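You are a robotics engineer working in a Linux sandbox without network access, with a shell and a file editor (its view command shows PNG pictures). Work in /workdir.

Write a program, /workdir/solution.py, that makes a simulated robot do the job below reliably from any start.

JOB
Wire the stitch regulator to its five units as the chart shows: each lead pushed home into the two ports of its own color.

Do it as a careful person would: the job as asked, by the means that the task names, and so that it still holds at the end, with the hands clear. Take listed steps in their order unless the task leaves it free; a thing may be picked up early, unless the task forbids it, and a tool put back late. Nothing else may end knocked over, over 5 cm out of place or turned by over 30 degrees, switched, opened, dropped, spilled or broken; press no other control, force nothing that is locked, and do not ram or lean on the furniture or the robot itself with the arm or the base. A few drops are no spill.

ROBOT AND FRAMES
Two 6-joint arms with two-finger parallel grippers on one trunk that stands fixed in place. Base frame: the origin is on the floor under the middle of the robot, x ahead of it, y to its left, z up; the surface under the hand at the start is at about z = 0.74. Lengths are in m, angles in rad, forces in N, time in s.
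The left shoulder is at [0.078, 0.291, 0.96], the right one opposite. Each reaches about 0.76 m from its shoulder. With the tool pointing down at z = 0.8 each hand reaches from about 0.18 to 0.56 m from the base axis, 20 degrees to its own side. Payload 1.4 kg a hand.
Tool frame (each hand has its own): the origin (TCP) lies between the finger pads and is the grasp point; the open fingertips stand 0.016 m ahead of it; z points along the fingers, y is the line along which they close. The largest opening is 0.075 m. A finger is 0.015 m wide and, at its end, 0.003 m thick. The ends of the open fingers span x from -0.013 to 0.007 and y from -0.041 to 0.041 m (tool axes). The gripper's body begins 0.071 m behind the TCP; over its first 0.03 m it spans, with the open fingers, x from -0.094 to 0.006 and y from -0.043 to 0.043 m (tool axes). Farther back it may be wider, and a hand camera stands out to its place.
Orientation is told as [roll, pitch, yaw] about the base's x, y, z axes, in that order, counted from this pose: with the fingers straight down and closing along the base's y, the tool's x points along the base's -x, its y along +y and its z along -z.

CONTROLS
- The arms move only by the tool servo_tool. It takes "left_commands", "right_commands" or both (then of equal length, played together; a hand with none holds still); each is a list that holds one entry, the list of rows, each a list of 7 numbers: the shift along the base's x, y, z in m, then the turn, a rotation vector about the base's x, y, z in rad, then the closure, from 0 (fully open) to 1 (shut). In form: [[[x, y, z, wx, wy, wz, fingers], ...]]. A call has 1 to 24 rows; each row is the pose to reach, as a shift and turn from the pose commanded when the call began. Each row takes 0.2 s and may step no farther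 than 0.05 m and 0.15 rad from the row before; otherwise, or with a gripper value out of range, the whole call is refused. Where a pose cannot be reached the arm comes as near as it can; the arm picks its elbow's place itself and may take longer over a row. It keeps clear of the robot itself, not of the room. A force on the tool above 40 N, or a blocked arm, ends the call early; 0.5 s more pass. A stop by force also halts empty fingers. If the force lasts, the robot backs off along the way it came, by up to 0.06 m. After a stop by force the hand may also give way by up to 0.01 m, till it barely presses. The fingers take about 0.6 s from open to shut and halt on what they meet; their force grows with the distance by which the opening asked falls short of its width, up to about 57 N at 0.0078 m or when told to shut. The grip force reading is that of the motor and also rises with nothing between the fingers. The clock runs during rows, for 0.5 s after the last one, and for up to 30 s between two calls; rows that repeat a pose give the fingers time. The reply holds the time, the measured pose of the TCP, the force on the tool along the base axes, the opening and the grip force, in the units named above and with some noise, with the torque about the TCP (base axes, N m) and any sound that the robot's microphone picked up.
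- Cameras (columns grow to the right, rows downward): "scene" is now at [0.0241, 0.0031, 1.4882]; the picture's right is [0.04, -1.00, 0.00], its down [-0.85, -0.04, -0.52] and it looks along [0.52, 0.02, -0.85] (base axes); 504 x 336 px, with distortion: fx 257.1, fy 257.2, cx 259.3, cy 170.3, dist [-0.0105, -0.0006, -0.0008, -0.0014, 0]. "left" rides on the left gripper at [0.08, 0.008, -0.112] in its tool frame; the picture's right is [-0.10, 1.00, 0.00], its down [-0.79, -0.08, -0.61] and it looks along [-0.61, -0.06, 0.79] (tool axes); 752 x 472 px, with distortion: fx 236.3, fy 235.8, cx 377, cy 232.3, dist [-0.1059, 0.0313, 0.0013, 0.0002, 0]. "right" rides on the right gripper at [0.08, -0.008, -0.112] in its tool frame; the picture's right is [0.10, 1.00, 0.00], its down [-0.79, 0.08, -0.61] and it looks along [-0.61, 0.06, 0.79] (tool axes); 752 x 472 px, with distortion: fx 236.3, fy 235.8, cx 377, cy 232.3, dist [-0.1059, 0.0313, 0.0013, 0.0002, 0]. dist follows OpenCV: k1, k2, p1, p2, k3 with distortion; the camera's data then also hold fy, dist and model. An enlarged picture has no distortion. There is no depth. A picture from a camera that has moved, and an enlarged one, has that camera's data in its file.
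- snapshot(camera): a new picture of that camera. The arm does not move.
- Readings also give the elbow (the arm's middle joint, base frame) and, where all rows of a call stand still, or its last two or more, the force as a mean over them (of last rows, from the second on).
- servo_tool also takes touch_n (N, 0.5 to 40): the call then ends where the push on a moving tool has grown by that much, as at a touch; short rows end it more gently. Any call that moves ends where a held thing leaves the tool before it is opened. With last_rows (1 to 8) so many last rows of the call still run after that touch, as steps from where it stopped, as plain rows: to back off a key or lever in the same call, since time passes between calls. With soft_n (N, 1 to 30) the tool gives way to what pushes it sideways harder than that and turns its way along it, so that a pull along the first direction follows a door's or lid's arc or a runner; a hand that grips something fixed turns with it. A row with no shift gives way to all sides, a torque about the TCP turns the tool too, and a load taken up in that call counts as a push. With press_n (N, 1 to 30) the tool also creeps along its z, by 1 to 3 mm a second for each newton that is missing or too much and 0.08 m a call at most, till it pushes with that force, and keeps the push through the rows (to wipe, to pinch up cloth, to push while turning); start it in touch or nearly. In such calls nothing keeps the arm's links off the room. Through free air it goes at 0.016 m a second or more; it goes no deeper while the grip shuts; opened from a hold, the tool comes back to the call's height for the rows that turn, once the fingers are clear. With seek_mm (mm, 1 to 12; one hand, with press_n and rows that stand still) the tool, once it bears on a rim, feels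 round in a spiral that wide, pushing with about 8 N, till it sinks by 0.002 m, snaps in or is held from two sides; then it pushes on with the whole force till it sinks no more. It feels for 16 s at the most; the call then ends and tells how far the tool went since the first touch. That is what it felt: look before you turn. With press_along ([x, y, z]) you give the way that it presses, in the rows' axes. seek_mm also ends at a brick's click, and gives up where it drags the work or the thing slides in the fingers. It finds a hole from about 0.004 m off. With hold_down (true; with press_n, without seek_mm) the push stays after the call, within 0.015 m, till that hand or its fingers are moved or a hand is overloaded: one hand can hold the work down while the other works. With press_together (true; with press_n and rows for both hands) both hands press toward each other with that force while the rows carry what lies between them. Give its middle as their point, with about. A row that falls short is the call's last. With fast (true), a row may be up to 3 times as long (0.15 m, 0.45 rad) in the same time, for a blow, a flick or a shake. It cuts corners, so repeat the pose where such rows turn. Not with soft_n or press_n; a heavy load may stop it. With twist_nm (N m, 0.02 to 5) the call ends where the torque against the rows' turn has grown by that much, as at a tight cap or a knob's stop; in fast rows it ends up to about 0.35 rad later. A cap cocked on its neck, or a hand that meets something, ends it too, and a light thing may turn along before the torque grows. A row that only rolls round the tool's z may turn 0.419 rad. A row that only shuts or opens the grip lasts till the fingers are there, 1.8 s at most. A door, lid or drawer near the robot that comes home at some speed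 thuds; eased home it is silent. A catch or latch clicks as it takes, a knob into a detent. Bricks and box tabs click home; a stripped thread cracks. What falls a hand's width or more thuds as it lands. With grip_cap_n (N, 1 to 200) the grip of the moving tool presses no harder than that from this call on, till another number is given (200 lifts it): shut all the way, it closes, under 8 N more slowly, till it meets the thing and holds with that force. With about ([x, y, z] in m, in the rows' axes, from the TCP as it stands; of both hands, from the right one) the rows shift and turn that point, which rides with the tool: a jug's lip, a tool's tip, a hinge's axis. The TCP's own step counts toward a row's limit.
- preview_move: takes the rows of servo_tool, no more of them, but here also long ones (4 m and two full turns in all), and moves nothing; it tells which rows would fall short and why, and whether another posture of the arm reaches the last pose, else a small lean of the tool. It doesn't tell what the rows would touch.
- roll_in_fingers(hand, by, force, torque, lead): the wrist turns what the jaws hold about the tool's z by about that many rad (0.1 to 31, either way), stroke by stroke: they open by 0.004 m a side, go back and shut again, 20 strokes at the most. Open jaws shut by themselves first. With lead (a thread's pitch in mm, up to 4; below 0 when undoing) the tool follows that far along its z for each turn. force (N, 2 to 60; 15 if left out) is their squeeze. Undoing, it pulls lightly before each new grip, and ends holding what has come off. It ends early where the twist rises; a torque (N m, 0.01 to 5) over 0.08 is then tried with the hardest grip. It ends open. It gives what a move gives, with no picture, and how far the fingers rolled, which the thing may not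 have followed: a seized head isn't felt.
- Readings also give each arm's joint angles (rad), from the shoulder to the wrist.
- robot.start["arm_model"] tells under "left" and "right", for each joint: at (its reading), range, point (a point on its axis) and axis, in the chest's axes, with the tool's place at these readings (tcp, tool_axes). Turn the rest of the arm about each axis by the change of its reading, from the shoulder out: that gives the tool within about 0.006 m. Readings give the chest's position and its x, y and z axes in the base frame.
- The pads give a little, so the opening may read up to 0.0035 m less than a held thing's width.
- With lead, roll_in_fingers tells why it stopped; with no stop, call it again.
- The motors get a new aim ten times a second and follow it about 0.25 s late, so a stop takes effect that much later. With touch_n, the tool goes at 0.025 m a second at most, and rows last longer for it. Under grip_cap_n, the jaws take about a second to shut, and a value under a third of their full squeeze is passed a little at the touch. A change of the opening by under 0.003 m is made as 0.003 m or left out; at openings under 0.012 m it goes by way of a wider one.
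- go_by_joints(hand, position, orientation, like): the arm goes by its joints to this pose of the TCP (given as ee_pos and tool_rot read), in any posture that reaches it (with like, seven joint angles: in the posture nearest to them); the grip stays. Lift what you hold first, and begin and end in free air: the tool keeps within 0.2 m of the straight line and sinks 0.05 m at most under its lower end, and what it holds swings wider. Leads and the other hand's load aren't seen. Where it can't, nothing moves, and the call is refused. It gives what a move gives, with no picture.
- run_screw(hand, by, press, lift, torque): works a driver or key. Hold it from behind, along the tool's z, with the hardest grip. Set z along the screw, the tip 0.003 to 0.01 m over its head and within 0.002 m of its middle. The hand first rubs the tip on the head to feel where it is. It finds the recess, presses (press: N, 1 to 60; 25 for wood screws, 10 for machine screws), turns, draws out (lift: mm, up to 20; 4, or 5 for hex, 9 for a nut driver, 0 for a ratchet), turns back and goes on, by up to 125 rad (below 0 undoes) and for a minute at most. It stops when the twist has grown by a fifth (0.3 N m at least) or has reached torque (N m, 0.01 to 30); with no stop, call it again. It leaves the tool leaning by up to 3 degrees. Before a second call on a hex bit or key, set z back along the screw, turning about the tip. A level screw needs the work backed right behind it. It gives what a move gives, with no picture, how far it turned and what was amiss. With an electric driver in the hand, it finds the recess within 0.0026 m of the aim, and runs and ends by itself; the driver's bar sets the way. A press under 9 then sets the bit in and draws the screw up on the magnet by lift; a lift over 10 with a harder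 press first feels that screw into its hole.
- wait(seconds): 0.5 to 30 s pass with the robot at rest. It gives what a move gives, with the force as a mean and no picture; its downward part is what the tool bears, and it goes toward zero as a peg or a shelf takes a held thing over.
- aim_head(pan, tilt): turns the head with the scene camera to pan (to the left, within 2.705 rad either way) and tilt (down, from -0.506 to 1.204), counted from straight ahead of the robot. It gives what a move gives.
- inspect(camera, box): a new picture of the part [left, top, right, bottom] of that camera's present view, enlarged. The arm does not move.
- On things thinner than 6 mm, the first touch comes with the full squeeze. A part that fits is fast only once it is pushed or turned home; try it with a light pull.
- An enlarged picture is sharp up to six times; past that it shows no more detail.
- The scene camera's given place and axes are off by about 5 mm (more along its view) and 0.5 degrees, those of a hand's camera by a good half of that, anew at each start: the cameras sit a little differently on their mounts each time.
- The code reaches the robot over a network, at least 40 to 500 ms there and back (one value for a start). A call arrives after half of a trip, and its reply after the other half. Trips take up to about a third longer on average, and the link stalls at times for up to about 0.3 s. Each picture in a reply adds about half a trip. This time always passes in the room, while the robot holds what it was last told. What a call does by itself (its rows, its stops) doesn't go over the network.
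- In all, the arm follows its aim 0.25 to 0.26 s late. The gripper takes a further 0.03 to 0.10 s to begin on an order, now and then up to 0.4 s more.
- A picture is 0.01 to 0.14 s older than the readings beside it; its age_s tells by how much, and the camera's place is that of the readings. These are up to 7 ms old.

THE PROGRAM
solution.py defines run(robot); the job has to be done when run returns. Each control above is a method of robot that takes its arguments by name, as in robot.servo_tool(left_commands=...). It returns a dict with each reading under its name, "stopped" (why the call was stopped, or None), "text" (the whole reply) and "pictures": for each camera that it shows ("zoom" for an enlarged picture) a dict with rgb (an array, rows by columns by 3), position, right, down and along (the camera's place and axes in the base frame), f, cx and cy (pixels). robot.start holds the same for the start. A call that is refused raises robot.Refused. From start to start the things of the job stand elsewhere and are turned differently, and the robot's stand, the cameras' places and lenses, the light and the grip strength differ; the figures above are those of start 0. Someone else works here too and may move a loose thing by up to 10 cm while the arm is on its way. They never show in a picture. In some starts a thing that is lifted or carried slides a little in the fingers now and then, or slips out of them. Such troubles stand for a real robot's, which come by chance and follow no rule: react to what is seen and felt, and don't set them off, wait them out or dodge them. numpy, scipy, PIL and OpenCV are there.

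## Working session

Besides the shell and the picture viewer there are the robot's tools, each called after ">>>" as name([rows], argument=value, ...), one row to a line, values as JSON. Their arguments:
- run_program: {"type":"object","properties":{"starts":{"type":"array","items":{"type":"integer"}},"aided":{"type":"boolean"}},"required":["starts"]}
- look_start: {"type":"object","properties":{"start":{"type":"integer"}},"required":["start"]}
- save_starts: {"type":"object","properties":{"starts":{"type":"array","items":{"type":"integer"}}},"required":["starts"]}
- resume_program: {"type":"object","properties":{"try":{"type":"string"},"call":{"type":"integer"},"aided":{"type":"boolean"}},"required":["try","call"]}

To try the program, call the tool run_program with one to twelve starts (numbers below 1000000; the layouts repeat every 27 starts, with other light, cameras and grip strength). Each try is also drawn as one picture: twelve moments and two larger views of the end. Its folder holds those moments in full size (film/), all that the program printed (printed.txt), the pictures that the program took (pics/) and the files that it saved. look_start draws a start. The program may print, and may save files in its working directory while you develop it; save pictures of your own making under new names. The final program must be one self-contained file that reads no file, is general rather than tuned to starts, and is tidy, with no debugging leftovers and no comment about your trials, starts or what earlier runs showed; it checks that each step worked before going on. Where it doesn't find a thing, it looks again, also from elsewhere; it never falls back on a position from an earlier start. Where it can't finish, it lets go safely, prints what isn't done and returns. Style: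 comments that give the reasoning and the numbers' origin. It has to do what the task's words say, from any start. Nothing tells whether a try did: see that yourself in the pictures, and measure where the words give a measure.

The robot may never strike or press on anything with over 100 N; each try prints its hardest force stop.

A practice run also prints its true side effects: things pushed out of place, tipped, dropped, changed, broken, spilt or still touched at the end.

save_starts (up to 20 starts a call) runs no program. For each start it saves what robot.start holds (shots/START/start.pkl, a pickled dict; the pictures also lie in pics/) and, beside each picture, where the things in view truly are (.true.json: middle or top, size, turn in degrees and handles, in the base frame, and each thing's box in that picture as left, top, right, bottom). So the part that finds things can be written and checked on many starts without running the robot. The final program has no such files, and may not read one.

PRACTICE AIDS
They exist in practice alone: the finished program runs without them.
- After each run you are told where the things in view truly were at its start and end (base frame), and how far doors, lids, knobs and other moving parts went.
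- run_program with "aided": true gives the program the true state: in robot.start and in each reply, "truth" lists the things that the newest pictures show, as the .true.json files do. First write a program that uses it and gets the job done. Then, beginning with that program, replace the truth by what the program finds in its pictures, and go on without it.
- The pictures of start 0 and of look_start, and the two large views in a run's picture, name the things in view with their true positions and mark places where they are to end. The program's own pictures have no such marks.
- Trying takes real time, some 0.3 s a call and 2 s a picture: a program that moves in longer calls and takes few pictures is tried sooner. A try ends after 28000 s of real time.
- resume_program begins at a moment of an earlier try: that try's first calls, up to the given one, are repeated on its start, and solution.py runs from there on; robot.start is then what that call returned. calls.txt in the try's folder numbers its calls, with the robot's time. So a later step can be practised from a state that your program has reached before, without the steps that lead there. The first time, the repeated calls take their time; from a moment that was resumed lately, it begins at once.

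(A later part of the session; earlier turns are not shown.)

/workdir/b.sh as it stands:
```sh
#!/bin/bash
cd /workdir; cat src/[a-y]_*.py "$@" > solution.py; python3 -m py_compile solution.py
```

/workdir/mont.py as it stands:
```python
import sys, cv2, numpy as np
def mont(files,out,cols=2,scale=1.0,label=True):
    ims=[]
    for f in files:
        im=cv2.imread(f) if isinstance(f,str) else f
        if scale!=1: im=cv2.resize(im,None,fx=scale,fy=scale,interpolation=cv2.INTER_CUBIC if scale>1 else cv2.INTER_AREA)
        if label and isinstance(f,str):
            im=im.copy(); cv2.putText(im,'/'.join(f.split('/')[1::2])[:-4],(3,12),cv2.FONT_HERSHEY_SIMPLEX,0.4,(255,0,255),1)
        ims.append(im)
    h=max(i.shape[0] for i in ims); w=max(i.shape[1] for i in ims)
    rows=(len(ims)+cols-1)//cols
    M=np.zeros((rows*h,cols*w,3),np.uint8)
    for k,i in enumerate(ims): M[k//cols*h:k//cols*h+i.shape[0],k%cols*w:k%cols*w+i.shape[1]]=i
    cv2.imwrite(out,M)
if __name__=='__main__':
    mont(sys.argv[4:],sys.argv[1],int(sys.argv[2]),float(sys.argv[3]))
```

```bash
cd /workdir && grep -v 'SEATED\|sight\| in \[\|at 4' runs/047_start83/notes.txt | cut -c1-160 | head -60
```

```text
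6 row [497.6  51.3 782. ] [0.  0.  0.1]
8 FILLED [3, 0, 1, 4, 6, 8, 7]
12 left fingers [-5.4 -0.7  1. ] [-0.  -0.  -0.1] 0.88
23 right fingers [ 1.9  0.1 -3.4] [-0.2  0.   0.2] 0.82
33 LAYOUT t=1179 gre:(-220,89 173)1.8(-230,6 173)1.8 red:(-203,-293 311)1.5 bla>yel red>blu
33 STEP 1.8 right red (-203,-293 311) A 20 -> (-177,-269 323) 9
36   see red [-203.  -293.1  -31.9] [ 78.4  -1.7 -51.9] 1.0 err [-2.  8.  0.] 0
38   see red [-202.6 -292.9  -31.6] [ 78.6  -1.1 -51.9] 1.0 err [-2.  8.  0.] 0
40   see red [-202.2 -292.8  -31.5] [ 78.8  -1.1 -51.8] 1.0 err [-1.  8.  1.] 0
40   grasp miss [-0.7 -2.5 -0.7] [-1.3 -0.7  1.5]
41   width 0.0139 held [-6.2  0.  14.5] [180.  -18.9 180. ] seen [-6.2  2.6 14.5] [-100.8  -18.9  180. ]
45   grasp miss [-1.7 -1.2 -1.3] [-0.3 -1.3  2.1]
46   width 0.0141 held [-7.2  0.  17.5] [180.  -34.7 180. ] seen [-7.2  1.3 17.5] [-179.7  -34.7 -179.8]
48   hold [-1.9  0.3  0.8] [ 0.5  0.4 -0. ] 1.0 0.0141
52   slid? [-0.1  0.   0. ] [ 0.  0. -0.] 1.0 0.0141
55   plate [ 2.8 -8.3  1.8] [ 0.1 -0.6  0.3] [-2.8  0.3  1.9]  true [  7. -10.   2.] 146.0 89
59   feel red [ 5.6 -0.1  1. ] [ 0.1 -0.9  0.1] [-1.4  0.5 -3. ]  true [12. -1.  0.] 13.0 91
61   feel 0 [11.1  0.9  0.3] [0.  0.4 0.2] [-4.7 -1.2  2.4]  true [17. -1.  0.] 166.0 89
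63   push 19 [21.3  1.4  1. ] [ 0.2 -1.3  0.2] [-3.5  1.2  0.1]  true [26. -1.  0.] -6.0 90
64   straight [21.   1.3  0.3] [ 0.2 -0.2  0.2] [-2.4  1.   2.2]  true [26. -1.  0.] 180.0 90
66   push 24 [30.7  0.4  1.3] [ 1.  -1.2  0.2] [-1.6  0.6 -2.5] snap true [37. -1.  0.] 78.0 90
67   straight [30.5  2.2  0.1] [0.6 0.3 0.3] [-0.2  0.6  0.7]  true [37. -1.  0.] 155.0 90
69   push 24 [30.9  0.5  0.6] [ 0.4 -0.1  0.1] [-0.7  1.3  0.4]  true [37. -1.  0.] 166.0 90
72   released true [37. -1.  0.] 166.0 90
76 LAYOUT t=1259 gre:(-220,89 173)1.8(-230,6 173)1.8 bla>yel red>blu blu>red
76 STEP 3.2 left green (-220,89 173) B -25 -> (-161,218 45) 
79   see green [-218.6   85.7  -35.3] [  0.3  -0.  172.3] 1.0 err [ 6. -2. -0.] 0
81   see green [-218.3   86.   -35. ] [ -0.1   0.2 172.2] 1.0 err [ 6. -2. -0.] 0
83   see green [-218.4   86.   -34.1] [ -0.5   0.6 172.3] 1.0 err [ 6. -2.  1.] 0
83   grasp miss [ 1.4 -0.2  0.1] [0.1 0.  1.2]
84   width 0.0169 held [-0.8 -0.  15.3] [180.  -25.4   0. ] seen [-0.8 -0.2 15.3] [179.6 -25.4   0.1]
93 LAYOUT t=1296 gre:(-168,226 94)1.9(-247,-0 206)1.8 bla>yel red>blu blu>red
93 STEP 1.9 left green (-168,226 94) A 20 -> (-164,232 70) 2
96   see green [-166.6  229.   -35.1] [-1.  -1.7 94.2] 1.0 err [ 4.  2. -0.] 0
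98   see green [-166.1  229.1  -34.5] [-1.7 -1.6 94.2] 1.0 err [4. 2. 0.] 0
100   see green [-165.8  228.9  -33.8] [-1.6 -1.2 94.2] 1.0 err [5. 2. 1.] 0
100   grasp miss [ 1.   3.8 -1.5] [-0.7 -0.4  2.8]
101   width 0.0172 held [-4.8 -0.  13.1] [180.  -19.1 180. ] seen [-4.8 -4.  13.1] [ 177.6  -19.1 -179.8]
105   grasp miss [0.2 0.6 0.1] [-0.9  1.1  2.5]
106   width 0.0172 held [-4.7 -0.  17.6] [180. -35. 180.] seen [-4.7 -0.6 17.6] [179.9 -35.  179.8]
108   hold [ 5.4 -0.1  1.2] [-0.1 -1.6  0.1] 1.0 0.0172
112   grasp miss [0.  1.1 0. ] [0.4 0.8 0.7]
113   width 0.0172 held [-4.9 -0.  17.7] [180.  -34.8 180. ] seen [-4.9 -1.2 17.7] [ 179.4  -34.8 -179.9]
115   hold [2.9 0.2 4.4] [-0.5 -0.1  0.1] 1.0 0.0172
119   slid? [ 0.  -0.1 -0.2] [-0. -0.  0.] 1.0 0.0172
122   plate [-1.5  7.2 -3.1] [-0.5  0.9 -0.2] [-4.5 -0.4  0.5]  true [-1.  6. -4.] -89.0 91
127   feel 0 [ 0.6  2.5 -1.4] [0.1 0.7 0.1] [-2.4  0.4  1.7]  true [-0.  1. -1.] -89.0 90
132   feel 0 [ 4.8 -0.2 -0.3] [-0.4 -0.7  0.1] [-1.4 -0.2 -0.9]  true [ 4. -1.  0.] -89.0 91
133   straight [ 2.8 -1.1 -1.7] [ 0.1  0.3 -0.2] [-2.6  0.2  1. ]  true [ 3. -1.  0.] -90.0 91
135   push 19 [11.   0.2 -0.6] [-0.6 -0.7 -0.1] [-4.9  0.1 -0.2]  true [10. -1. -1.] -90.0 91
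136   straight [ 9.8 -1.5 -1.2] [-0.3  0.1 -0.2] [-3.   0.2  0. ]  true [10. -1.  0.] -90.0 90
138   push 24 [13.5  0.3 -0.2] [-0.2 -0.4  0. ] [-5.6  1.1 -0.6] snap true [13. -1.  0.] -90.0 90
140   push 24 [13.6  0.3 -0.3] [-0.2 -0.  -0. ] [-6.8 -0.9  3.3]  true [13. -1.  0.] -90.0 90
143   released true [13. -1.  0.] -90.0 90
147 LAYOUT t=1400 gre:(-249,0 212)1.8 gre>bla bla>yel gre>yel red>blu blu>red
147 STEP 1.9 left green (-249,0 212) A 35 ->  5
151   see green [-251.2   -2.8  -32.6] [   0.4   -1.5 -147.9] 0.99 err [ 1. -2.  2.] 0
153   see green [-251.3   -3.6  -32. ] [   0.2   -1.7 -148. ] 1.0 err [ 1. -3.  3.] 0
155   see green [-250.8   -3.7  -32.2] [  -0.1   -1.3 -148.1] 0.86 err [ 2. -3.  3.] 0
155   grasp miss [-0.2 -1.6  0.5] [-0.3  0.8  0.8]
```

```bash
cd /workdir && cp -r src src_048 && ./b.sh exp/dbg.py
```

```text
(no output)
```

>>> run_program(starts=[93,94,108,109,110,111,112,113,114,115,116,117], aided=true)

```text
start 93: the program ran to its end; ended at 874 s after 562 calls; force stops 0; side effects: none; picture: runs/048_start93/film.png
truly, at the start (base frame, m): black lead middle [0.522, 0.366, 0.748]; black plug middle [0.502, 0.451, 0.747], turned 50.0 degrees; black plug middle [0.448, 0.386, 0.747], turned 50.0 degrees; yellow lead middle [0.46, 0.233, 0.743]; yellow plug middle [0.356, 0.27, 0.747], turned 93.0 degrees; yellow plug middle [0.36, 0.186, 0.747], turned 93.0 degrees; green lead middle [0.526, -0.007, 0.744]; green plug middle [0.489, -0.006, 0.747], turned 69.0 degrees; green plug middle [0.458, -0.084, 0.747], turned 69.0 degrees; blue lead middle [0.486, -0.094, 0.743]; blue plug middle [0.386, -0.049, 0.747], turned 94.0 degrees; blue plug middle [0.391, -0.133, 0.747], turned 94.0 degrees; red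 lead middle [0.52, -0.264, 0.743]; red plug middle [0.474, -0.218, 0.747], turned 54.0 degrees; red plug middle [0.425, -0.286, 0.747], turned 54.0 degrees
truly, at the end (base frame, m): black lead middle [0.49, 0.29, 0.783]; black plug middle [0.53, 0.385, 0.782], turned -90.0 degrees; black plug middle [0.53, 0.15, 0.782], turned -91.0 degrees; yellow lead middle [0.441, 0.201, 0.762]; yellow plug middle [0.531, 0.1, 0.782], turned -90.0 degrees; yellow plug middle [0.531, 0.305, 0.782], turned -90.0 degrees; green lead middle [0.447, 0.114, 0.762]; green plug middle [0.531, 0.05, 0.782], turned -90.0 degrees; green plug middle [0.531, 0.228, 0.782], turned -90.0 degrees; blue lead middle [0.51, -0.058, 0.762]; blue plug middle [0.529, 0.0, 0.782], turned -90.0 degrees; blue plug middle [0.529, -0.155, 0.782], turned -90.0 degrees; red lead middle [0.505, -0.146, 0.766]; red plug middle [0.54, -0.05, 0.782], turned -90.0 degrees; red plug middle [0.54, -0.265, 0.782], turned -90.0 degrees
244 SETBACK the fingers do not hold the plug alone
All ten plugs are home.
calls 562 clock 871.2

start 94: the program ran to its end; ended at 964 s after 613 calls; force stops 0; side effects: none; picture: runs/048_start94/film.png
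truly, at the start (base frame, m): black lead middle [0.47, 0.327, 0.746]; black plug middle [0.447, 0.404, 0.747], turned 59.0 degrees; black plug middle [0.404, 0.332, 0.747], turned 59.0 degrees; yellow lead middle [0.414, 0.248, 0.743]; yellow plug middle [0.304, 0.285, 0.747], turned 103.0 degrees; yellow plug middle [0.323, 0.204, 0.747], turned 103.0 degrees; green lead middle [0.473, 0.04, 0.743]; green plug middle [0.406, 0.072, 0.747], turned 85.0 degrees; green plug middle [0.399, -0.012, 0.747], turned 85.0 degrees; blue lead middle [0.359, -0.06, 0.743]; blue plug middle [0.257, -0.008, 0.747], turned 95.0 degrees; blue plug middle [0.264, -0.091, 0.747], turned 95.0 degrees; red lead middle [0.449, -0.304, 0.743]; red plug middle [0.357, -0.27, 0.747], turned 80.0 degrees; red plug middle [0.342, -0.353, 0.747], turned 80.0 degrees; quilting thread cone middle [0.425, 0.6, 0.79], turned -90.0 degrees
truly, at the end (base frame, m): black lead middle [0.434, 0.258, 0.775]; black plug middle [0.48, 0.15, 0.782], turned -91.0 degrees; black plug middle [0.48, 0.385, 0.782], turned -89.0 degrees; yellow lead middle [0.451, 0.202, 0.76]; yellow plug middle [0.481, 0.305, 0.782], turned -90.0 degrees; yellow plug middle [0.481, 0.1, 0.782], turned -90.0 degrees; green lead middle [0.439, 0.133, 0.763]; green plug middle [0.482, 0.228, 0.782], turned -90.0 degrees; green plug middle [0.481, 0.05, 0.782], turned -90.0 degrees; blue lead middle [0.452, -0.059, 0.762]; blue plug middle [0.48, 0.0, 0.782], turned -90.0 degrees; blue plug middle [0.479, -0.155, 0.782], turned -90.0 degrees; red lead middle [0.419, -0.165, 0.761]; red plug middle [0.49, -0.05, 0.782], turned -90.0 degrees; red plug middle [0.49, -0.265, 0.782], turned -90.0 degrees
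115 SETBACK the fingers do not hold the plug alone
All ten plugs are home.
calls 613 clock 961.5

start 108: the program ran to its end; ended at 1049 s after 633 calls; force stops 0; side effects: none; picture: runs/048_start108/film.png
truly, at the start (base frame, m): black lead middle [0.439, 0.34, 0.743]; black plug middle [0.357, 0.412, 0.747], turned 72.0 degrees; black plug middle [0.33, 0.332, 0.747], turned 72.0 degrees; yellow lead middle [0.517, 0.195, 0.743]; yellow plug middle [0.426, 0.207, 0.747], turned 121.0 degrees; yellow plug middle [0.47, 0.135, 0.747], turned 121.0 degrees; green lead middle [0.534, 0.041, 0.754]; green plug middle [0.492, 0.065, 0.747], turned 84.0 degrees; green plug middle [0.484, -0.018, 0.747], turned 84.0 degrees; blue lead middle [0.423, -0.13, 0.743]; blue plug middle [0.334, -0.068, 0.747], turned 78.0 degrees; blue plug middle [0.316, -0.15, 0.747], turned 78.0 degrees; red lead middle [0.494, -0.267, 0.743]; red plug middle [0.389, -0.3, 0.747], turned 126.0 degrees; red plug middle [0.439, -0.368, 0.747], turned 126.0 degrees
truly, at the end (base frame, m): black lead middle [0.472, 0.276, 0.761]; black plug middle [0.53, 0.385, 0.782], turned -90.0 degrees; black plug middle [0.53, 0.15, 0.782], turned -90.0 degrees; yellow lead middle [0.515, 0.201, 0.76]; yellow plug middle [0.532, 0.305, 0.782], turned -90.0 degrees; yellow plug middle [0.532, 0.1, 0.782], turned -90.0 degrees; green lead middle [0.497, 0.119, 0.779]; green plug middle [0.531, 0.228, 0.782], turned -90.0 degrees; green plug middle [0.531, 0.05, 0.782], turned -91.0 degrees; blue lead middle [0.507, -0.055, 0.761]; blue plug middle [0.53, 0.0, 0.782], turned -90.0 degrees; blue plug middle [0.529, -0.155, 0.782], turned -91.0 degrees; red lead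 middle [0.473, -0.166, 0.762]; red plug middle [0.54, -0.05, 0.782], turned -90.0 degrees; red plug middle [0.54, -0.265, 0.782], turned -90.0 degrees
369 SETBACK the fingers do not hold the plug alone
All ten plugs are home.
calls 633 clock 1045.8

start 109: the program ran to its end; ended at 1079 s after 586 calls; force stops 0; side effects: none; picture: runs/048_start109/film.png
truly, at the start (base frame, m): black lead middle [0.478, 0.405, 0.743]; black plug middle [0.427, 0.458, 0.747], turned 79.0 degrees; black plug middle [0.411, 0.375, 0.747], turned 79.0 degrees; yellow lead middle [0.469, 0.252, 0.743]; yellow plug middle [0.383, 0.304, 0.747], turned 112.0 degrees; yellow plug middle [0.414, 0.226, 0.747], turned 112.0 degrees; green lead middle [0.386, 0.155, 0.743]; green plug middle [0.276, 0.133, 0.747], turned 127.0 degrees; green plug middle [0.326, 0.066, 0.747], turned 127.0 degrees; blue lead middle [0.479, -0.029, 0.743]; blue plug middle [0.407, 0.015, 0.747], turned 121.0 degrees; blue plug middle [0.451, -0.056, 0.747], turned 121.0 degrees; red lead middle [0.493, -0.217, 0.744]; red plug middle [0.439, -0.21, 0.747], turned 96.0 degrees; red plug middle [0.448, -0.294, 0.747], turned 96.0 degrees
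truly, at the end (base frame, m): black lead middle [0.431, 0.321, 0.766]; black plug middle [0.48, 0.435, 0.782], turned -90.0 degrees; black plug middle [0.48, 0.2, 0.782], turned -90.0 degrees; yellow lead middle [0.44, 0.262, 0.762]; yellow plug middle [0.481, 0.355, 0.782], turned -90.0 degrees; yellow plug middle [0.481, 0.15, 0.782], turned -91.0 degrees; green lead middle [0.387, 0.193, 0.761]; green plug middle [0.481, 0.1, 0.782], turned -90.0 degrees; green plug middle [0.481, 0.278, 0.782], turned -90.0 degrees; blue lead middle [0.441, -0.042, 0.763]; blue plug middle [0.479, 0.05, 0.782], turned -90.0 degrees; blue plug middle [0.479, -0.105, 0.782], turned -90.0 degrees; red lead middle [0.44, -0.105, 0.773]; red plug middle [0.49, 0.0, 0.782], turned -90.0 degrees; red plug middle [0.49, -0.215, 0.782], turned -90.0 degrees
108 SETBACK out of reach
278 SETBACK no free way
All ten plugs are home.
calls 586 clock 1074.6

start 110: the program ran to its end; ended at 951 s after 602 calls; force stops 1, the hardest at 40 N; side effects: none; picture: runs/048_start110/film.png
truly, at the start (base frame, m): black lead middle [0.46, 0.373, 0.743]; black plug middle [0.387, 0.463, 0.747], turned 87.0 degrees; black plug middle [0.382, 0.379, 0.747], turned 87.0 degrees; yellow lead middle [0.468, 0.157, 0.743]; yellow plug middle [0.405, 0.132, 0.747], turned 101.0 degrees; yellow plug middle [0.42, 0.049, 0.747], turned 102.0 degrees; green lead middle [0.371, 0.07, 0.743]; green plug middle [0.273, 0.139, 0.747], turned 82.0 degrees; green plug middle [0.263, 0.056, 0.747], turned 83.0 degrees; blue lead middle [0.469, -0.086, 0.743]; blue plug middle [0.379, -0.055, 0.747], turned 125.0 degrees; blue plug middle [0.428, -0.124, 0.747], turned 125.0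 degrees; red lead middle [0.444, -0.232, 0.743]; red plug middle [0.341, -0.178, 0.747], turned 89.0 degrees; red plug middle [0.339, -0.262, 0.747], turned 89.0 degrees
truly, at the end (base frame, m): black lead middle [0.402, 0.276, 0.76]; black plug middle [0.48, 0.15, 0.782], turned -90.0 degrees; black plug middle [0.48, 0.385, 0.782], turned -90.0 degrees; yellow lead middle [0.461, 0.2, 0.76]; yellow plug middle [0.482, 0.305, 0.782], turned -90.0 degrees; yellow plug middle [0.481, 0.1, 0.782], turned -90.0 degrees; green lead middle [0.428, 0.139, 0.764]; green plug middle [0.482, 0.228, 0.782], turned -90.0 degrees; green plug middle [0.481, 0.05, 0.782], turned -90.0 degrees; blue lead middle [0.465, -0.09, 0.761]; blue plug middle [0.48, 0.0, 0.782], turned -90.0 degrees; blue plug middle [0.479, -0.155, 0.782], turned -90.0 degrees; red lead middle [0.4, -0.154, 0.763]; red plug middle [0.49, -0.265, 0.782], turned -89.0 degrees; red plug middle [0.49, -0.05, 0.782], turned -90.0 degrees; quilting thread cone middle [0.425, 0.6, 0.79], turned -90.0 degrees
338 SETBACK no free way
458 SETBACK no free way
All ten plugs are home.
calls 602 clock 948.5

start 111: the program ran to its end; ended at 1024 s after 623 calls; force stops 0; side effects: none; picture: runs/048_start111/film.png
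truly, at the start (base frame, m): black lead middle [0.438, 0.276, 0.743]; black plug middle [0.344, 0.331, 0.747], turned 84.0 degrees; black plug middle [0.334, 0.248, 0.747], turned 82.0 degrees; yellow lead middle [0.476, 0.113, 0.743]; yellow plug middle [0.395, 0.152, 0.747], turned 113.0 degrees; yellow plug middle [0.428, 0.075, 0.747], turned 113.0 degrees; green lead middle [0.474, -0.055, 0.743]; green plug middle [0.402, -0.033, 0.747], turned 110.0 degrees; green plug middle [0.43, -0.112, 0.747], turned 110.0 degrees; blue lead middle [0.444, -0.205, 0.743]; blue plug middle [0.342, -0.182, 0.747], turned 102.0 degrees; blue plug middle [0.36, -0.264, 0.747], turned 102.0 degrees; red lead middle [0.447, -0.34, 0.743]; red plug middle [0.333, -0.331, 0.747], turned 120.0 degrees; red plug middle [0.376, -0.404, 0.747], turned 120.0 degrees; wiring chart middle [0.731, -0.133, 0.873], turned -96.0 degrees
truly, at the end (base frame, m): black lead middle [0.446, 0.164, 0.76]; black plug middle [0.48, 0.285, 0.782], turned -90.0 degrees; black plug middle [0.48, 0.05, 0.782], turned -90.0 degrees; yellow lead middle [0.463, 0.098, 0.762]; yellow plug middle [0.481, 0.205, 0.782], turned -90.0 degrees; yellow plug middle [0.481, 0.0, 0.782], turned -90.0 degrees; green lead middle [0.424, 0.028, 0.771]; green plug middle [0.481, 0.128, 0.782], turned -90.0 degrees; green plug middle [0.481, -0.05, 0.782], turned -90.0 degrees; blue lead middle [0.466, -0.198, 0.762]; blue plug middle [0.479, -0.1, 0.782], turned -89.0 degrees; blue plug middle [0.479, -0.255, 0.782], turned -89.0 degrees; red lead middle [0.427, -0.258, 0.759]; red plug middle [0.49, -0.15, 0.782], turned -90.0 degrees; red plug middle [0.49, -0.365, 0.782], turned -90.0 degrees; quilting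 thread cone middle [0.425, 0.5, 0.79], turned -90.0 degrees
263 SETBACK no free way
All ten plugs are home.
calls 623 clock 1020.7

start 112: the program ran to its end; ended at 893 s after 535 calls; force stops 0; side effects: none; picture: runs/048_start112/film.png
truly, at the start (base frame, m): black lead middle [0.489, 0.351, 0.743]; black plug middle [0.399, 0.405, 0.747], turned 79.0 degrees; black plug middle [0.384, 0.322, 0.747], turned 79.0 degrees; yellow lead middle [0.523, 0.144, 0.744]; yellow plug middle [0.481, 0.143, 0.747], turned 73.0 degrees; yellow plug middle [0.457, 0.063, 0.747], turned 73.0 degrees; green lead middle [0.479, 0.055, 0.743]; green plug middle [0.366, 0.079, 0.747], turned 115.0 degrees; green plug middle [0.402, 0.004, 0.747], turned 115.0 degrees; blue lead middle [0.499, -0.112, 0.743]; blue plug middle [0.415, -0.081, 0.747], turned 80.0 degrees; blue plug middle [0.401, -0.164, 0.747], turned 80.0 degrees; red lead middle [0.446, -0.263, 0.743]; red plug middle [0.344, -0.211, 0.747], turned 85.0 degrees; red plug middle [0.337, -0.295, 0.747], turned 85.0 degrees
truly, at the end (base frame, m): black lead middle [0.45, 0.266, 0.759]; black plug middle [0.53, 0.15, 0.782], turned -90.0 degrees; black plug middle [0.53, 0.385, 0.782], turned -90.0 degrees; yellow lead middle [0.497, 0.206, 0.762]; yellow plug middle [0.531, 0.305, 0.782], turned -90.0 degrees; yellow plug middle [0.531, 0.1, 0.782], turned -90.0 degrees; green lead middle [0.49, 0.123, 0.768]; green plug middle [0.532, 0.05, 0.782], turned -90.0 degrees; green plug middle [0.531, 0.228, 0.782], turned -90.0 degrees; blue lead middle [0.518, -0.093, 0.762]; blue plug middle [0.53, 0.0, 0.782], turned -90.0 degrees; blue plug middle [0.529, -0.155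, 0.782], turned -90.0 degrees; red lead middle [0.506, -0.155, 0.761]; red plug middle [0.54, -0.05, 0.782], turned -90.0 degrees; red plug middle [0.54, -0.265, 0.782], turned -90.0 degrees
406 SETBACK no free way
All ten plugs are home.
calls 535 clock 889.6

start 113: the program ran to its end; ended at 1011 s after 640 calls; force stops 0; side effects: none; picture: runs/048_start113/film.png
truly, at the start (base frame, m): black lead middle [0.452, 0.374, 0.745]; black plug middle [0.389, 0.471, 0.747], turned 75.0 degrees; black plug middle [0.367, 0.39, 0.747], turned 75.0 degrees; yellow lead middle [0.456, 0.236, 0.745]; yellow plug middle [0.402, 0.341, 0.747], turned 69.0 degrees; yellow plug middle [0.372, 0.263, 0.747], turned 69.0 degrees; green lead middle [0.411, 0.059, 0.743]; green plug middle [0.304, 0.089, 0.747], turned 97.0 degrees; green plug middle [0.314, 0.006, 0.747], turned 97.0 degrees; blue lead middle [0.466, -0.095, 0.743]; blue plug middle [0.383, -0.047, 0.747], turned 92.0 degrees; blue plug middle [0.386, -0.13, 0.747], turned 92.0 degrees; red lead middle [0.47, -0.257, 0.743]; red plug middle [0.372, -0.252, 0.747], turned 118.0 degrees; red plug middle [0.411, -0.326, 0.747], turned 118.0 degrees; wiring chart middle [0.713, 0.092, 0.873], turned -92.0 degrees
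truly, at the end (base frame, m): black lead middle [0.42, 0.257, 0.765]; black plug middle [0.48, 0.15, 0.782], turned -90.0 degrees; black plug middle [0.479, 0.385, 0.782], turned 91.0 degrees; yellow lead middle [0.434, 0.207, 0.76]; yellow plug middle [0.481, 0.305, 0.782], turned -90.0 degrees; yellow plug middle [0.482, 0.1, 0.782], turned -90.0 degrees; green lead middle [0.431, 0.17, 0.765]; green plug middle [0.481, 0.05, 0.782], turned 89.0 degrees; green plug middle [0.481, 0.228, 0.782], turned -90.0 degrees; blue lead middle [0.471, -0.089, 0.761]; blue plug middle [0.479, 0.0, 0.782], turned -90.0 degrees; blue plug middle [0.479, -0.155, 0.782], turned -90.0 degrees; red lead middle [0.428, -0.161, 0.76]; red plug middle [0.49, -0.05, 0.782], turned -90.0 degrees; red plug middle [0.49, -0.265, 0.782], turned -90.0 degrees
537 SETBACK the plug lies otherwise than planned
578 SETBACK the fingers did not get round the plug
All ten plugs are home.
calls 640 clock 1008.1

start 114: the program ran to its end; ended at 898 s after 582 calls; force stops 0; side effects: none; picture: runs/048_start114/film.png
truly, at the start (base frame, m): black lead middle [0.41, 0.462, 0.743]; black plug middle [0.302, 0.469, 0.747], turned 109.0 degrees; black plug middle [0.329, 0.39, 0.747], turned 109.0 degrees; yellow lead middle [0.389, 0.267, 0.743]; yellow plug middle [0.279, 0.267, 0.747], turned 112.0 degrees; yellow plug middle [0.311, 0.189, 0.747], turned 112.0 degrees; green lead middle [0.469, 0.074, 0.743]; green plug middle [0.433, 0.102, 0.747], turned 52.0 degrees; green plug middle [0.381, 0.036, 0.747], turned 52.0 degrees; blue lead middle [0.476, -0.064, 0.744]; blue plug middle [0.436, -0.024, 0.747], turned 65.0 degrees; blue plug middle [0.4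, -0.1, 0.747], turned 65.0 degrees; red lead middle [0.472, -0.213, 0.743]; red plug middle [0.388, -0.215, 0.747], turned 118.0 degrees; red plug middle [0.428, -0.289, 0.747], turned 118.0 degrees
truly, at the end (base frame, m): black lead middle [0.423, 0.3, 0.766]; black plug middle [0.48, 0.2, 0.782], turned -90.0 degrees; black plug middle [0.48, 0.435, 0.782], turned 91.0 degrees; yellow lead middle [0.458, 0.249, 0.76]; yellow plug middle [0.481, 0.355, 0.782], turned -90.0 degrees; yellow plug middle [0.482, 0.15, 0.782], turned -90.0 degrees; green lead middle [0.442, 0.196, 0.778]; green plug middle [0.481, 0.278, 0.782], turned -90.0 degrees; green plug middle [0.481, 0.1, 0.782], turned -90.0 degrees; blue lead middle [0.465, -0.025, 0.761]; blue plug middle [0.479, 0.05, 0.782], turned -90.0 degrees; blue plug middle [0.479, -0.105, 0.782], turned -90.0 degrees; red lead middle [0.422, -0.11, 0.767]; red plug middle [0.49, 0.0, 0.782], turned -90.0 degrees; red plug middle [0.49, -0.215, 0.782], turned -90.0 degrees
283 SETBACK the plug did not go in
All ten plugs are home.
calls 582 clock 895.6

start 115: the program ran to its end; ended at 1082 s after 652 calls; force stops 0; side effects: none; picture: runs/048_start115/film.png
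truly, at the start (base frame, m): black lead middle [0.514, 0.371, 0.743]; black plug middle [0.463, 0.461, 0.747], turned 65.0 degrees; black plug middle [0.427, 0.385, 0.747], turned 65.0 degrees; yellow lead middle [0.507, 0.149, 0.743]; yellow plug middle [0.427, 0.141, 0.747], turned 95.0 degrees; yellow plug middle [0.434, 0.057, 0.747], turned 95.0 degrees; green lead middle [0.43, 0.063, 0.743]; green plug middle [0.318, 0.102, 0.747], turned 104.0 degrees; green plug middle [0.338, 0.021, 0.747], turned 104.0 degrees; blue lead middle [0.518, -0.106, 0.743]; blue plug middle [0.442, -0.072, 0.747], turned 88.0 degrees; blue plug middle [0.44, -0.156, 0.747], turned 88.0 degrees; red lead middle [0.507, -0.273, 0.743]; red plug middle [0.439, -0.235, 0.747], turned 63.0 degrees; red plug middle [0.401, -0.31, 0.747], turned 63.0 degrees
truly, at the end (base frame, m): black lead middle [0.475, 0.267, 0.76]; black plug middle [0.53, 0.385, 0.782], turned -90.0 degrees; black plug middle [0.53, 0.15, 0.782], turned -90.0 degrees; yellow lead middle [0.444, 0.2, 0.76]; yellow plug middle [0.531, 0.1, 0.782], turned -90.0 degrees; yellow plug middle [0.531, 0.305, 0.782], turned -90.0 degrees; green lead middle [0.463, 0.131, 0.771]; green plug middle [0.531, 0.05, 0.782], turned -90.0 degrees; green plug middle [0.532, 0.228, 0.782], turned -90.0 degrees; blue lead middle [0.498, -0.058, 0.758]; blue plug middle [0.529, 0.0, 0.782], turned -91.0 degrees; blue plug middle [0.529, -0.155, 0.782], turned -90.0 degrees; red lead middle [0.474, -0.159, 0.766]; red plug middle [0.54, -0.05, 0.782], turned -90.0 degrees; red plug middle [0.54, -0.265, 0.782], turned 2.0 degrees
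41 SETBACK the fingers were not made out
55 SETBACK the fingers were not made out
69 SETBACK the fingers were not made out
83 SETBACK the fingers were not made out
97 SETBACK the fingers were not made out
111 SETBACK the fingers were not made out
499 SETBACK the fingers do not hold the plug alone
All ten plugs are home.
calls 652 clock 1079.0

start 116: the program ran to its end; ended at 1325 s after 687 calls; force stops 0; side effects: none; picture: runs/048_start116/film.png
truly, at the start (base frame, m): black lead middle [0.411, 0.321, 0.743]; black plug middle [0.311, 0.363, 0.747], turned 90.0 degrees; black plug middle [0.311, 0.279, 0.747], turned 90.0 degrees; yellow lead middle [0.451, 0.187, 0.743]; yellow plug middle [0.347, 0.224, 0.747], turned 93.0 degrees; yellow plug middle [0.351, 0.141, 0.747], turned 93.0 degrees; green lead middle [0.512, 0.014, 0.743]; green plug middle [0.424, 0.074, 0.747], turned 94.0 degrees; green plug middle [0.43, -0.01, 0.747], turned 94.0 degrees; blue lead middle [0.441, -0.117, 0.743]; blue plug middle [0.334, -0.134, 0.747], turned 122.0 degrees; blue plug middle [0.378, -0.205, 0.747], turned 122.0 degrees; red lead middle [0.514, -0.306, 0.743]; red plug middle [0.426, -0.269, 0.747], turned 85.0 degrees; red plug middle [0.419, -0.353, 0.747], turned 85.0 degrees
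truly, at the end (base frame, m): black lead middle [0.451, 0.218, 0.761]; black plug middle [0.53, 0.335, 0.782], turned -89.0 degrees; black plug middle [0.53, 0.1, 0.782], turned -90.0 degrees; yellow lead middle [0.498, 0.147, 0.761]; yellow plug middle [0.531, 0.255, 0.782], turned -90.0 degrees; yellow plug middle [0.532, 0.05, 0.782], turned -90.0 degrees; green lead middle [0.457, 0.088, 0.762]; green plug middle [0.532, 0.0, 0.782], turned -90.0 degrees; green plug middle [0.531, 0.178, 0.782], turned -89.0 degrees; blue lead middle [0.436, -0.126, 0.76]; blue plug middle [0.53, -0.205, 0.782], turned -90.0 degrees; blue plug middle [0.529, -0.05, 0.782], turned -90.0 degrees; red lead middle [0.491, -0.206, 0.758]; red plug middle [0.54, -0.1, 0.782], turned -90.0 degrees; red plug middle [0.54, -0.315, 0.782], turned -90.0 degrees; quilting thread cone middle [0.475, 0.55, 0.79], turned -90.0 degrees
277 SETBACK the plug did not go in
320 SETBACK no free way
490 SETBACK the fingers do not hold the plug alone
All ten plugs are home.
calls 687 clock 1320.4

start 117: the program ran to its end; ended at 1243 s after 682 calls; force stops 0; side effects: none; picture: runs/048_start117/film.png
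truly, at the start (base frame, m): black lead middle [0.468, 0.31, 0.743]; black plug middle [0.386, 0.37, 0.747], turned 68.0 degrees; black plug middle [0.354, 0.292, 0.747], turned 68.0 degrees; yellow lead middle [0.517, 0.203, 0.743]; yellow plug middle [0.432, 0.25, 0.747], turned 93.0 degrees; yellow plug middle [0.436, 0.166, 0.747], turned 93.0 degrees; green lead middle [0.477, 0.04, 0.743]; green plug middle [0.391, 0.109, 0.747], turned 74.0 degrees; green plug middle [0.367, 0.029, 0.747], turned 74.0 degrees; blue lead middle [0.476, -0.117, 0.743]; blue plug middle [0.389, -0.052, 0.747], turned 76.0 degrees; blue plug middle [0.369, -0.134, 0.747], turned 76.0 degrees; red lead middle [0.513, -0.257, 0.743]; red plug middle [0.44, -0.21, 0.747], turned 69.0 degrees; red plug middle [0.41, -0.288, 0.747], turned 69.0 degrees
truly, at the end (base frame, m): black lead middle [0.492, 0.269, 0.761]; black plug middle [0.53, 0.385, 0.782], turned -90.0 degrees; black plug middle [0.53, 0.15, 0.782], turned -90.0 degrees; yellow lead middle [0.506, 0.196, 0.758]; yellow plug middle [0.531, 0.305, 0.783], turned -90.0 degrees; yellow plug middle [0.531, 0.1, 0.782], turned -90.0 degrees; green lead middle [0.503, 0.136, 0.764]; green plug middle [0.531, 0.228, 0.782], turned -90.0 degrees; green plug middle [0.531, 0.05, 0.782], turned -90.0 degrees; blue lead middle [0.479, -0.096, 0.765]; blue plug middle [0.529, 0.0, 0.782], turned -90.0 degrees; blue plug middle [0.529, -0.155, 0.782], turned -90.0 degrees; red lead middle [0.494, -0.15, 0.758]; red plug middle [0.54, -0.05, 0.782], turned -90.0 degrees; red plug middle [0.54, -0.265, 0.782], turned -90.0 degrees
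32 SETBACK no free way
239 SETBACK the fingers do not hold the plug alone
All ten plugs are home.
calls 682 clock 1239.0
```

```bash
cd /workdir && grep 'fingers' runs/048_start115/notes.txt | cut -c1-120 | head -40; grep -h ' fingers \[' runs/0[34]*_start*/notes.txt | awk '{print $NF}' | sort -n | uniq -c | head -30; cat dev.py
```

```text
10 left fingers [-3.7  0.1  3.7] [-0.  0.  0.] 0.4
13 left fingers [-0.6  4.7  2.8] [-0. -0.  0.] 0.45
16 left fingers [-3.8  2.9  2.7] [ 0. -0.  0.] 0.42
21 right fingers [ 0.7  1.7 -5.4] [-0. -0.  0.] 0.72
35 left fingers [-3.5  0.   3.5] [-0.  0.  0.] 0.42
38 left fingers [-1.7 -0.9 -0.6] [-0.  0. -0.] 0.45
41 left fingers [-0.8 -1.8 -0.3] [-0. -0.  0.] 0.4
41 SETBACK the fingers were not made out
49 left fingers [-3.6  0.1  3.6] [-0.  0.  0.] 0.4
52 left fingers [-1.6 -1.1 -1.1] [-0.  0.  0.] 0.39
55 left fingers [-3.7  2.9  2.7] [ 0. -0.  0.] 0.42
55 SETBACK the fingers were not made out
63 left fingers [-3.5  0.   3.5] [-0.  0.  0.] 0.42
66 left fingers [-1.7 -1.  -0.9] [-0.  0.  0.] 0.44
69 left fingers [-0.8 -1.8 -0.3] [-0. -0.  0.] 0.4
69 SETBACK the fingers were not made out
77 left fingers [-3.6  0.1  3.6] [-0.  0.  0.] 0.42
80 left fingers [-0.3  4.7  2.1] [-0. -0.  0.] 0.43
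83 left fingers [ 2.6 -2.6 -5.6] [-0. -0.  0.] 0.4
83 SETBACK the fingers were not made out
91 left fingers [-2.7 -0.5  2.1] [-0.  0.  0.] 0.41
94 left fingers [-1.6 -1.  -1. ] [-0.  0.  0.] 0.42
97 left fingers [-3.7  2.8  2.7] [ 0. -0.  0.] 0.42
97 SETBACK the fingers were not made out
105 left fingers [-3.8  0.2  3.9] [-0.  0.  0.] 0.41
108 left fingers [-1.7 -0.9 -0.8] [-0.  0.  0.] 0.44
111 left fingers [-0.8 -1.8 -0.3] [-0. -0.  0.] 0.4
111 SETBACK the fingers were not made out
119 left fingers [-3.6  0.1  3.6] [-0.  0.  0.] 0.42
122 left fingers [-1.8 -0.8 -0.5] [-0.  0. -0.] 0.45
125 left fingers [-6.7 -0.3  9.5] [ 0.  -0.  -0.1] 0.82
499 SETBACK the fingers do not hold the plug alone
      1 0.39
      6 0.4
      2 0.41
      8 0.42
      1 0.43
      2 0.44
      3 0.45
      1 0.5
      1 0.58
      1 0.6
      2 0.64
      4 0.66
      5 0.67
      1 0.68
      3 0.69
      1 0.7
     10 0.72
      2 0.73
      5 0.74
      9 0.75
      8 0.76
      3 0.77
      3 0.78
      6 0.8
      1 0.81
     12 0.82
      4 0.83
      8 0.84
      2 0.85
      4 0.86
import glob, json, pickle, os
for _f in sorted(glob.glob('/workdir/src/[a-y]_*.py')): exec(compile(open(_f).read(),_f,'exec'))
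np.set_printoptions(precision=4,suppress=True,linewidth=200)
def loadpic(f):
    d=json.load(open(f[:-4]+'.json')); d['rgb']=cv2.imread(f)[:,:,::-1].copy(); return d
def load(f,bal=None): return View(loadpic(f),bal)
def piclog(run):
    L=pickle.load(open(f'runs/{run}/log.pkl','rb')); fs=[f for f in sorted(glob.glob(f'runs/{run}/pics/*.png'),key=lambda f:int(os.path.basename(f).split('_')[0])) if not os.path.basename(f).startswith('000')]
    return list(zip(fs,[l for l in L if l[1] in ('snapshot','inspect')]))
def draw_plug(v,plug,colour,im=None,k=1):
    im=bgr(v) if im is None else im
    pts=body_outline(plug.inv()(v.pose.p))[0]
    for u in v.project(plug(pts)): cv2.circle(im,tuple(int(round(a)) for a in u),0,(255,0,255),-1)
    for C in (tip_corners(colour),boot_corners()):
        cv2.polylines(im,[np.int32(cv2.convexHull(np.float32(v.project(plug(C))))*16)],True,(255,255,0),1,cv2.LINE_AA,4)
    return im
def crop(im,c,w,h=None,k=1):
    h=h or w; return cv2.resize(cv2.getRectSubPix(im,(w,h),(float(int(c[0]))+0.5,float(int(c[1]))+0.5)),None,fx=k,fy=k,interpolation=cv2.INTER_CUBIC)
from mont import mont
def bgr(v): return np.ascontiguousarray(np.clip(v.rgb[:,:,::-1],0,255).astype('u1'))
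def fmt(P): return f"{(P.p*1e3).round(1)} {np.degrees(Rotation.from_matrix(P.R).as_euler('xyz')).round(1)}"
def d6(d): return f"{(d[:3]*1e3).round(1)} {np.degrees(d[3:]).round(1)}"
class Run:
    def __init__(s,name):
        s.dir='/workdir/runs/'+name; s.log,P,s.moves=pickle.load(open(s.dir+'/log.pkl','rb'))
        fs=[f for f in sorted(glob.glob(s.dir+'/pics/*.png'),key=lambda f:int(os.path.basename(f).split('_')[0])) if not os.path.basename(f).startswith('000_')]
        fs=fs[len(fs)-len(P):] if len(fs)>len(P) else fs
        s.P={p[0]:(f,)+p[1:] for p,f in zip(P,fs)}; s.notes=open(s.dir+'/notes.txt').read().split('\n')
        w=[l for l in s.notes if ' row [' in l]
        if w:
            a=np.array(w[0].split('row')[1].replace('[',' ').replace(']',' ').split(),float); s.row=level(a[:3]/1e3,np.radians(a[5]))
    def view(s,n):
        f,name,p,R,tp,tR,bal=s.P[n]; v=load(f,bal); v.pose=Pose(p,R); v.tool=tp is not None and Pose(tp,tR); v.file=f; return v
    def truth(s,n):
        for l in s.log[:n][::-1]:
            if l[3].get('truth'): return l[3]['truth']
    def top(s,n,step=0.001,z=0.745):
        xs=s.row.p[0]+np.arange(0.06,-0.32,-step); ys=s.row.p[1]+np.arange(0.52,-0.52,-step)
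        G=np.stack([*np.meshgrid(xs,ys,indexing='ij'),np.full((len(xs),len(ys)),z)],-1); out=np.zeros(G.shape,'u1')
        for k in (n-2,n,n-1):
            v=s.view(k); im,seen=v.warp(bgr(v),G); out[seen]=im[seen]
        cv2.putText(out,f'{os.path.basename(s.dir)} {n}',(3,14),cv2.FONT_HERSHEY_SIMPLEX,0.5,(255,0,255),1); return out
    def layouts(s): return [int(l.split()[0]) for l in s.notes if ' LAYOUT' in l]
def scatter(x,y,c=None,xl=None,yl=None,title='',size=(220,130),grid=10):
    im=np.full((size[1],size[0],3),255,'u1'); x=np.array(x,float); y=np.array(y,float)
    xl=xl or ((x.min(),x.max()+1e-9) if len(x) else (0,1)); yl=yl or (y.min(),y.max()+1e-9)
    f=lambda a,b:(int((a-xl[0])/(xl[1]-xl[0])*(size[0]-1)),int((yl[1]-b)/(yl[1]-yl[0])*(size[1]-1)))
    for g in np.arange(np.ceil(yl[0]/grid)*grid,yl[1],grid): cv2.line(im,f(xl[0],g),f(xl[1],g),(120,)*3 if abs(g)<1e-9 else (220,)*3)
    for i in range(len(x)): cv2.circle(im,f(x[i],y[i]),1,c[i] if c else (0,0,0),-1)
    cv2.putText(im,title,(2,10),cv2.FONT_HERSHEY_SIMPLEX,0.35,(0,100,0),1); cv2.rectangle(im,(0,0),(size[0]-1,size[1]-1),(0,0,0)); return im
```

```bash
cd /workdir && cat src/b_see.py
```

```text
# ---------------------------------------------------------------------------
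# Pictures
# ---------------------------------------------------------------------------
# Each colour's hue and half width of hue (degrees), and the saturation that it has at least.
HUES = {"yellow": (52, 26, 0.33), "green": (128, 42, 0.24), "blue": (218, 38, 0.3), "red": (356, 28, 0.35)}


class View:
    """A picture with its lens, and the camera's pose (axes: right, down, along)."""

    def __init__(self, picture, balance=None):
        rgb = np.asarray(picture["rgb"], "f4")[..., :3]
        if balance is None:
            # The light parts of a whole picture are mostly table, which is taken as grey.
            light = rgb.min(2)
            table = np.median(rgb[light >= np.percentile(light, 75)], axis=0) + 1
            balance = table.mean() / table
        self.rgb, self.balance = rgb * balance, balance
        u, _, v = np.linalg.svd(np.array([picture["right"], picture["down"], picture["along"]], float).T)
        self.told = self.pose = Pose(picture["position"], u @ v)
        self.f = np.array([picture["f"], picture.get("fy", picture["f"])], float)
        self.centre = np.array([picture["cx"], picture["cy"]]) - 0.5     # given from the pixels' corners
        self.dist = np.array(picture.get("dist", np.zeros(5)), float)
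        self.maps = {}

    def project(self, points, pose=None):
        pose = pose or self.pose
        seen = (np.asarray(points) - pose.p) @ pose.R
        depth = np.maximum(seen[..., 2], 1e-3)
        a, b = seen[..., 0] / depth, seen[..., 1] / depth
        k1, k2, p1, p2, _ = self.dist
        r = a * a + b * b
        gain = 1 + r * (k1 + r * k2) if k2 >= 0 else 1 + k1 * np.minimum(r, 4) + k2 * np.minimum(r, 4) ** 2
        return np.stack([a * gain + 2 * p1 * a * b + p2 * (r + 2 * a * a),
                         b * gain + p1 * (r + 2 * b * b) + 2 * p2 * a * b], -1) * self.f + self.centre

    def inside(self, uv, margin=1):
        height, width = self.rgb.shape[:2]
        return ((uv > margin) & (uv < np.array([width, height]) - 1 - margin)).all(-1)

    def warp(self, image, points):
        uv = np.clip(self.project(points), -9, 9999).astype("f4")
        return cv2.remap(image, uv[..., 0], uv[..., 1], cv2.INTER_LINEAR), self.inside(uv)

    def map(self, name):
        """'white': the weakest channel. A colour's name: 0 to 1, how much each pixel has that colour."""
        if name not in self.maps:
            rgb = cv2.GaussianBlur(self.rgb, (0, 0), 0.6)
            if name == "white":
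                value = rgb.min(2)
            else:
                # Saturation and hue, so that shade matters little; the 25 keeps the grain of dark parts out.
                strength = (rgb.max(2) - rgb.min(2)) / (rgb.max(2) + 25)
                hue, width, full = HUES[name]
                off = np.abs((cv2.cvtColor(rgb, cv2.COLOR_RGB2HSV)[..., 0] - hue + 180) % 360 - 180)
                value = np.clip(1.5 * strength / full - 0.5, 0, 1) * np.clip((width - off) / 10, 0, 1)
            self.maps[name] = value
        return self.maps[name]


class Camera:
    def __init__(self, robot, name):
        self.robot, self.name, self.lens = robot, name, None

    def whole(self):
        picture = self.robot.snapshot(camera=self.name)["pictures"][self.name]
        self.lens = View(picture, self.lens and self.lens.balance)
        return self.lens

    def enlarged(self, pose, at, zoom):
        """An enlarged picture round a point, for a camera that now has this pose."""
        size = np.array(self.lens.rgb.shape[1::-1])
        half = size / (2 * zoom)
        middle = np.clip(self.lens.project(at, pose), half, size - half)
        box = [int(v) for v in (*(middle - half), *(middle + half))]
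        return View(self.robot.inspect(camera=self.name, box=box)["pictures"]["zoom"], self.lens.balance)


def sample(image, uv):
    return map_coordinates(image, [uv[..., 1], uv[..., 0]], order=1, mode="nearest")


def solve(residual, spread, information, start=None, steps=6):
    """Robust Gauss-Newton. residual(x) has errors of about spread, with outliers; x has the prior mean 0
    and the given information matrix. Returns x, the data's own information and the last residuals."""
    x = np.zeros(len(information)) if start is None else np.array(start, float)
    for _ in range(steps):
        r = residual(x)
        J = np.stack([residual(x + d) - r for d in np.eye(len(x)) * 1e-6], 1) / 1e-6
        weight = 1 / (spread ** 2 + r ** 2)
        H = J.T @ (J * weight[:, None])
        x = x - np.linalg.solve(H + information, J.T @ (weight * r) + information @ x)
    return x, H, residual(x)


def information_of(*deviations):
    return np.diag(1 / np.hstack(deviations) ** 2)


def strongest(profiles, offsets):
    """Where each profile peaks (between its samples, by a parabola), and how high."""
    rows = np.arange(len(profiles))
    k = profiles[:, 1:-1].argmax(1) + 1
    a, b, c = profiles[rows, k - 1], profiles[rows, k], profiles[rows, k + 1]
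    between = np.clip(0.5 * (a - c) / np.minimum(a - 2 * b + c, -1e-9), -1, 1)
    return offsets[k] + between * (offsets[1] - offsets[0]), np.where((b >= a) & (b >= c), b, 0)


# ---------------------------------------------------------------------------
# The row of ports. Its frame: origin in the regulator's middle port, x into the ports, y along the row.
# ---------------------------------------------------------------------------
def plate_spots(view, row, reach):
    """The middles of the coloured plates, each sought within reach of where it is expected."""
    step = 0.001
    span = np.arange(-reach - 0.02, reach + 0.02 + step / 2, step)
    a, b = np.abs(np.meshgrid(*[np.arange(-0.02, 0.02 + step / 2, step)] * 2))
    ring = ((a < PLATE[0]) & (b < PLATE[1]) & ((a > 0.006) | (b > 0.004))).astype("f4")
    pattern = ring / ring.sum() - (1 - ring) / (1 - ring).sum()
    points, spots = [], []
    for colour, along in PORTS:
        if colour == "black":
            continue
        ys, zs = np.meshgrid(span + along, span)
        flat, _ = view.warp(view.map(colour), row(np.stack([0 * ys, ys, zs], -1)))
        _, score, _, (i, k) = cv2.minMaxLoc(cv2.matchTemplate(flat, pattern, cv2.TM_CCORR))
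        if score > 0.45:
            points.append(row([0, along, 0]))
            spots.append(view.project(row([0, along + i * step - reach, k * step - reach])))
    return np.array(points), np.array(spots)


def frame_edges(view, row, pose, reach):
    """Points on the inner edge of the plates' white frames: the model's point, the pixel found for it,
    the edge's normal there, and 2 * port + (1 if upright). Only edges with the plate's colour inside and
    white outside count."""
    t = np.linspace(-0.85, 0.85, 8)
    sides = [((s, u), (s, 0)) for s in (-1, 1) for u in t] + [((u, s), (0, s)) for s in (-1, 1) for u in t]
    spot = np.array([[0, along + a * PLATE[0], b * PLATE[1]] for _, along in PORTS for (a, b), _ in sides])
    out = np.array([[0, a, b] for _ in PORTS for _, (a, b) in sides], float)
    port = np.repeat(np.arange(len(PORTS)), len(sides))
    offsets = np.arange(-reach, reach + 1e-9, 0.0001)
    uv = view.project(row(spot[:, None] + offsets[:, None] * out[:, None]), pose)
    white = view.map("white")
    found, rise = strongest(gaussian_filter1d(sample(white, uv), 2, axis=1, order=1), offsets)

    def pixel(shift):
        return view.project(row(spot + (found + shift)[:, None] * out), pose)

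    edge, inner, line = pixel(0), pixel(-0.0017), pixel(0.0006)
    good = view.inside(uv).all(1) & (rise > 0) & (sample(white, line) > 1.25 * sample(white, inner) + 8)
    good &= np.linalg.norm(edge - inner, axis=1) > 0.7
    colours = np.array([colour for colour, _ in PORTS])[port]
    for colour in COLOURS[1:]:
        has = sample(view.map(colour), inner) > 0.3
        good &= np.where(colours == colour, has, ~has | (colours != "black"))
    good &= (colours != "black") | (sample(white, pixel(0.0026)) < 0.8 * sample(white, line))
    tangent = view.project(row(spot + found[:, None] * out + 1e-3 * np.cross(out, X)), pose) - edge
    normal = unit(tangent[:, ::-1] * [1, -1] + 1e-9)
    normal *= np.sign((normal * (edge - inner)).sum(1, keepdims=True))
    return row(spot)[good], edge[good], normal[good], (2 * port + (out[:, 1] != 0))[good]


def fit_row(view, row, covariance, reach=0.0):
    """The camera's pose as the ports show it. Returns the change of view.pose, the picture's information
    on it and the number of edge points that fit at each port; None if too little of the row is seen."""
    prior = np.linalg.inv(covariance)
    change = np.zeros(6)
    if reach:
        points, spots = plate_spots(view, row, reach)
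        if len(points):
            pixel = view.f[0] / np.linalg.norm(points - view.pose.p, axis=1)
            change, _, _ = solve(lambda x: ((view.project(points, view.pose + x) - spots) / pixel[:, None]).ravel(),
                                 0.002, prior, steps=12)
    # Blur draws the thin frame's inner edge inward; that shift, in pixels, is fitted as a seventh number.
    prior, change = block_diag(prior, 4.0 if view.dist.any() else 50.0), np.r_[change, 0]
    for band in (0.005, 0.003, 0.0015, 0.0012):
        points, edge, normal, kind = frame_edges(view, row, view.pose + change[:6], band)
        if len(points) < 16:
            return None
        spread = max(0.35, 0.12 * band * view.f[0] / np.linalg.norm(points - view.pose.p, axis=1).min())
        change, H, error = solve(lambda x: ((view.project(points, view.pose + x[:6]) - edge) * normal).sum(1) - x[6],
                                 spread, prior, change, 4)
    fitting = np.abs(error) < 0.8
    fits = np.bincount(kind[fitting], minlength=2 * len(PORTS)).reshape(-1, 2).min(1)    # both ways, at each port
    information = H[:6, :6] - np.outer(H[:6, 6], H[6, :6]) / (H[6, 6] + prior[6, 6])
    return (change[:6], information, fits) if (fits >= 4).sum() >= 2 and fitting.mean() > 0.7 else None
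```

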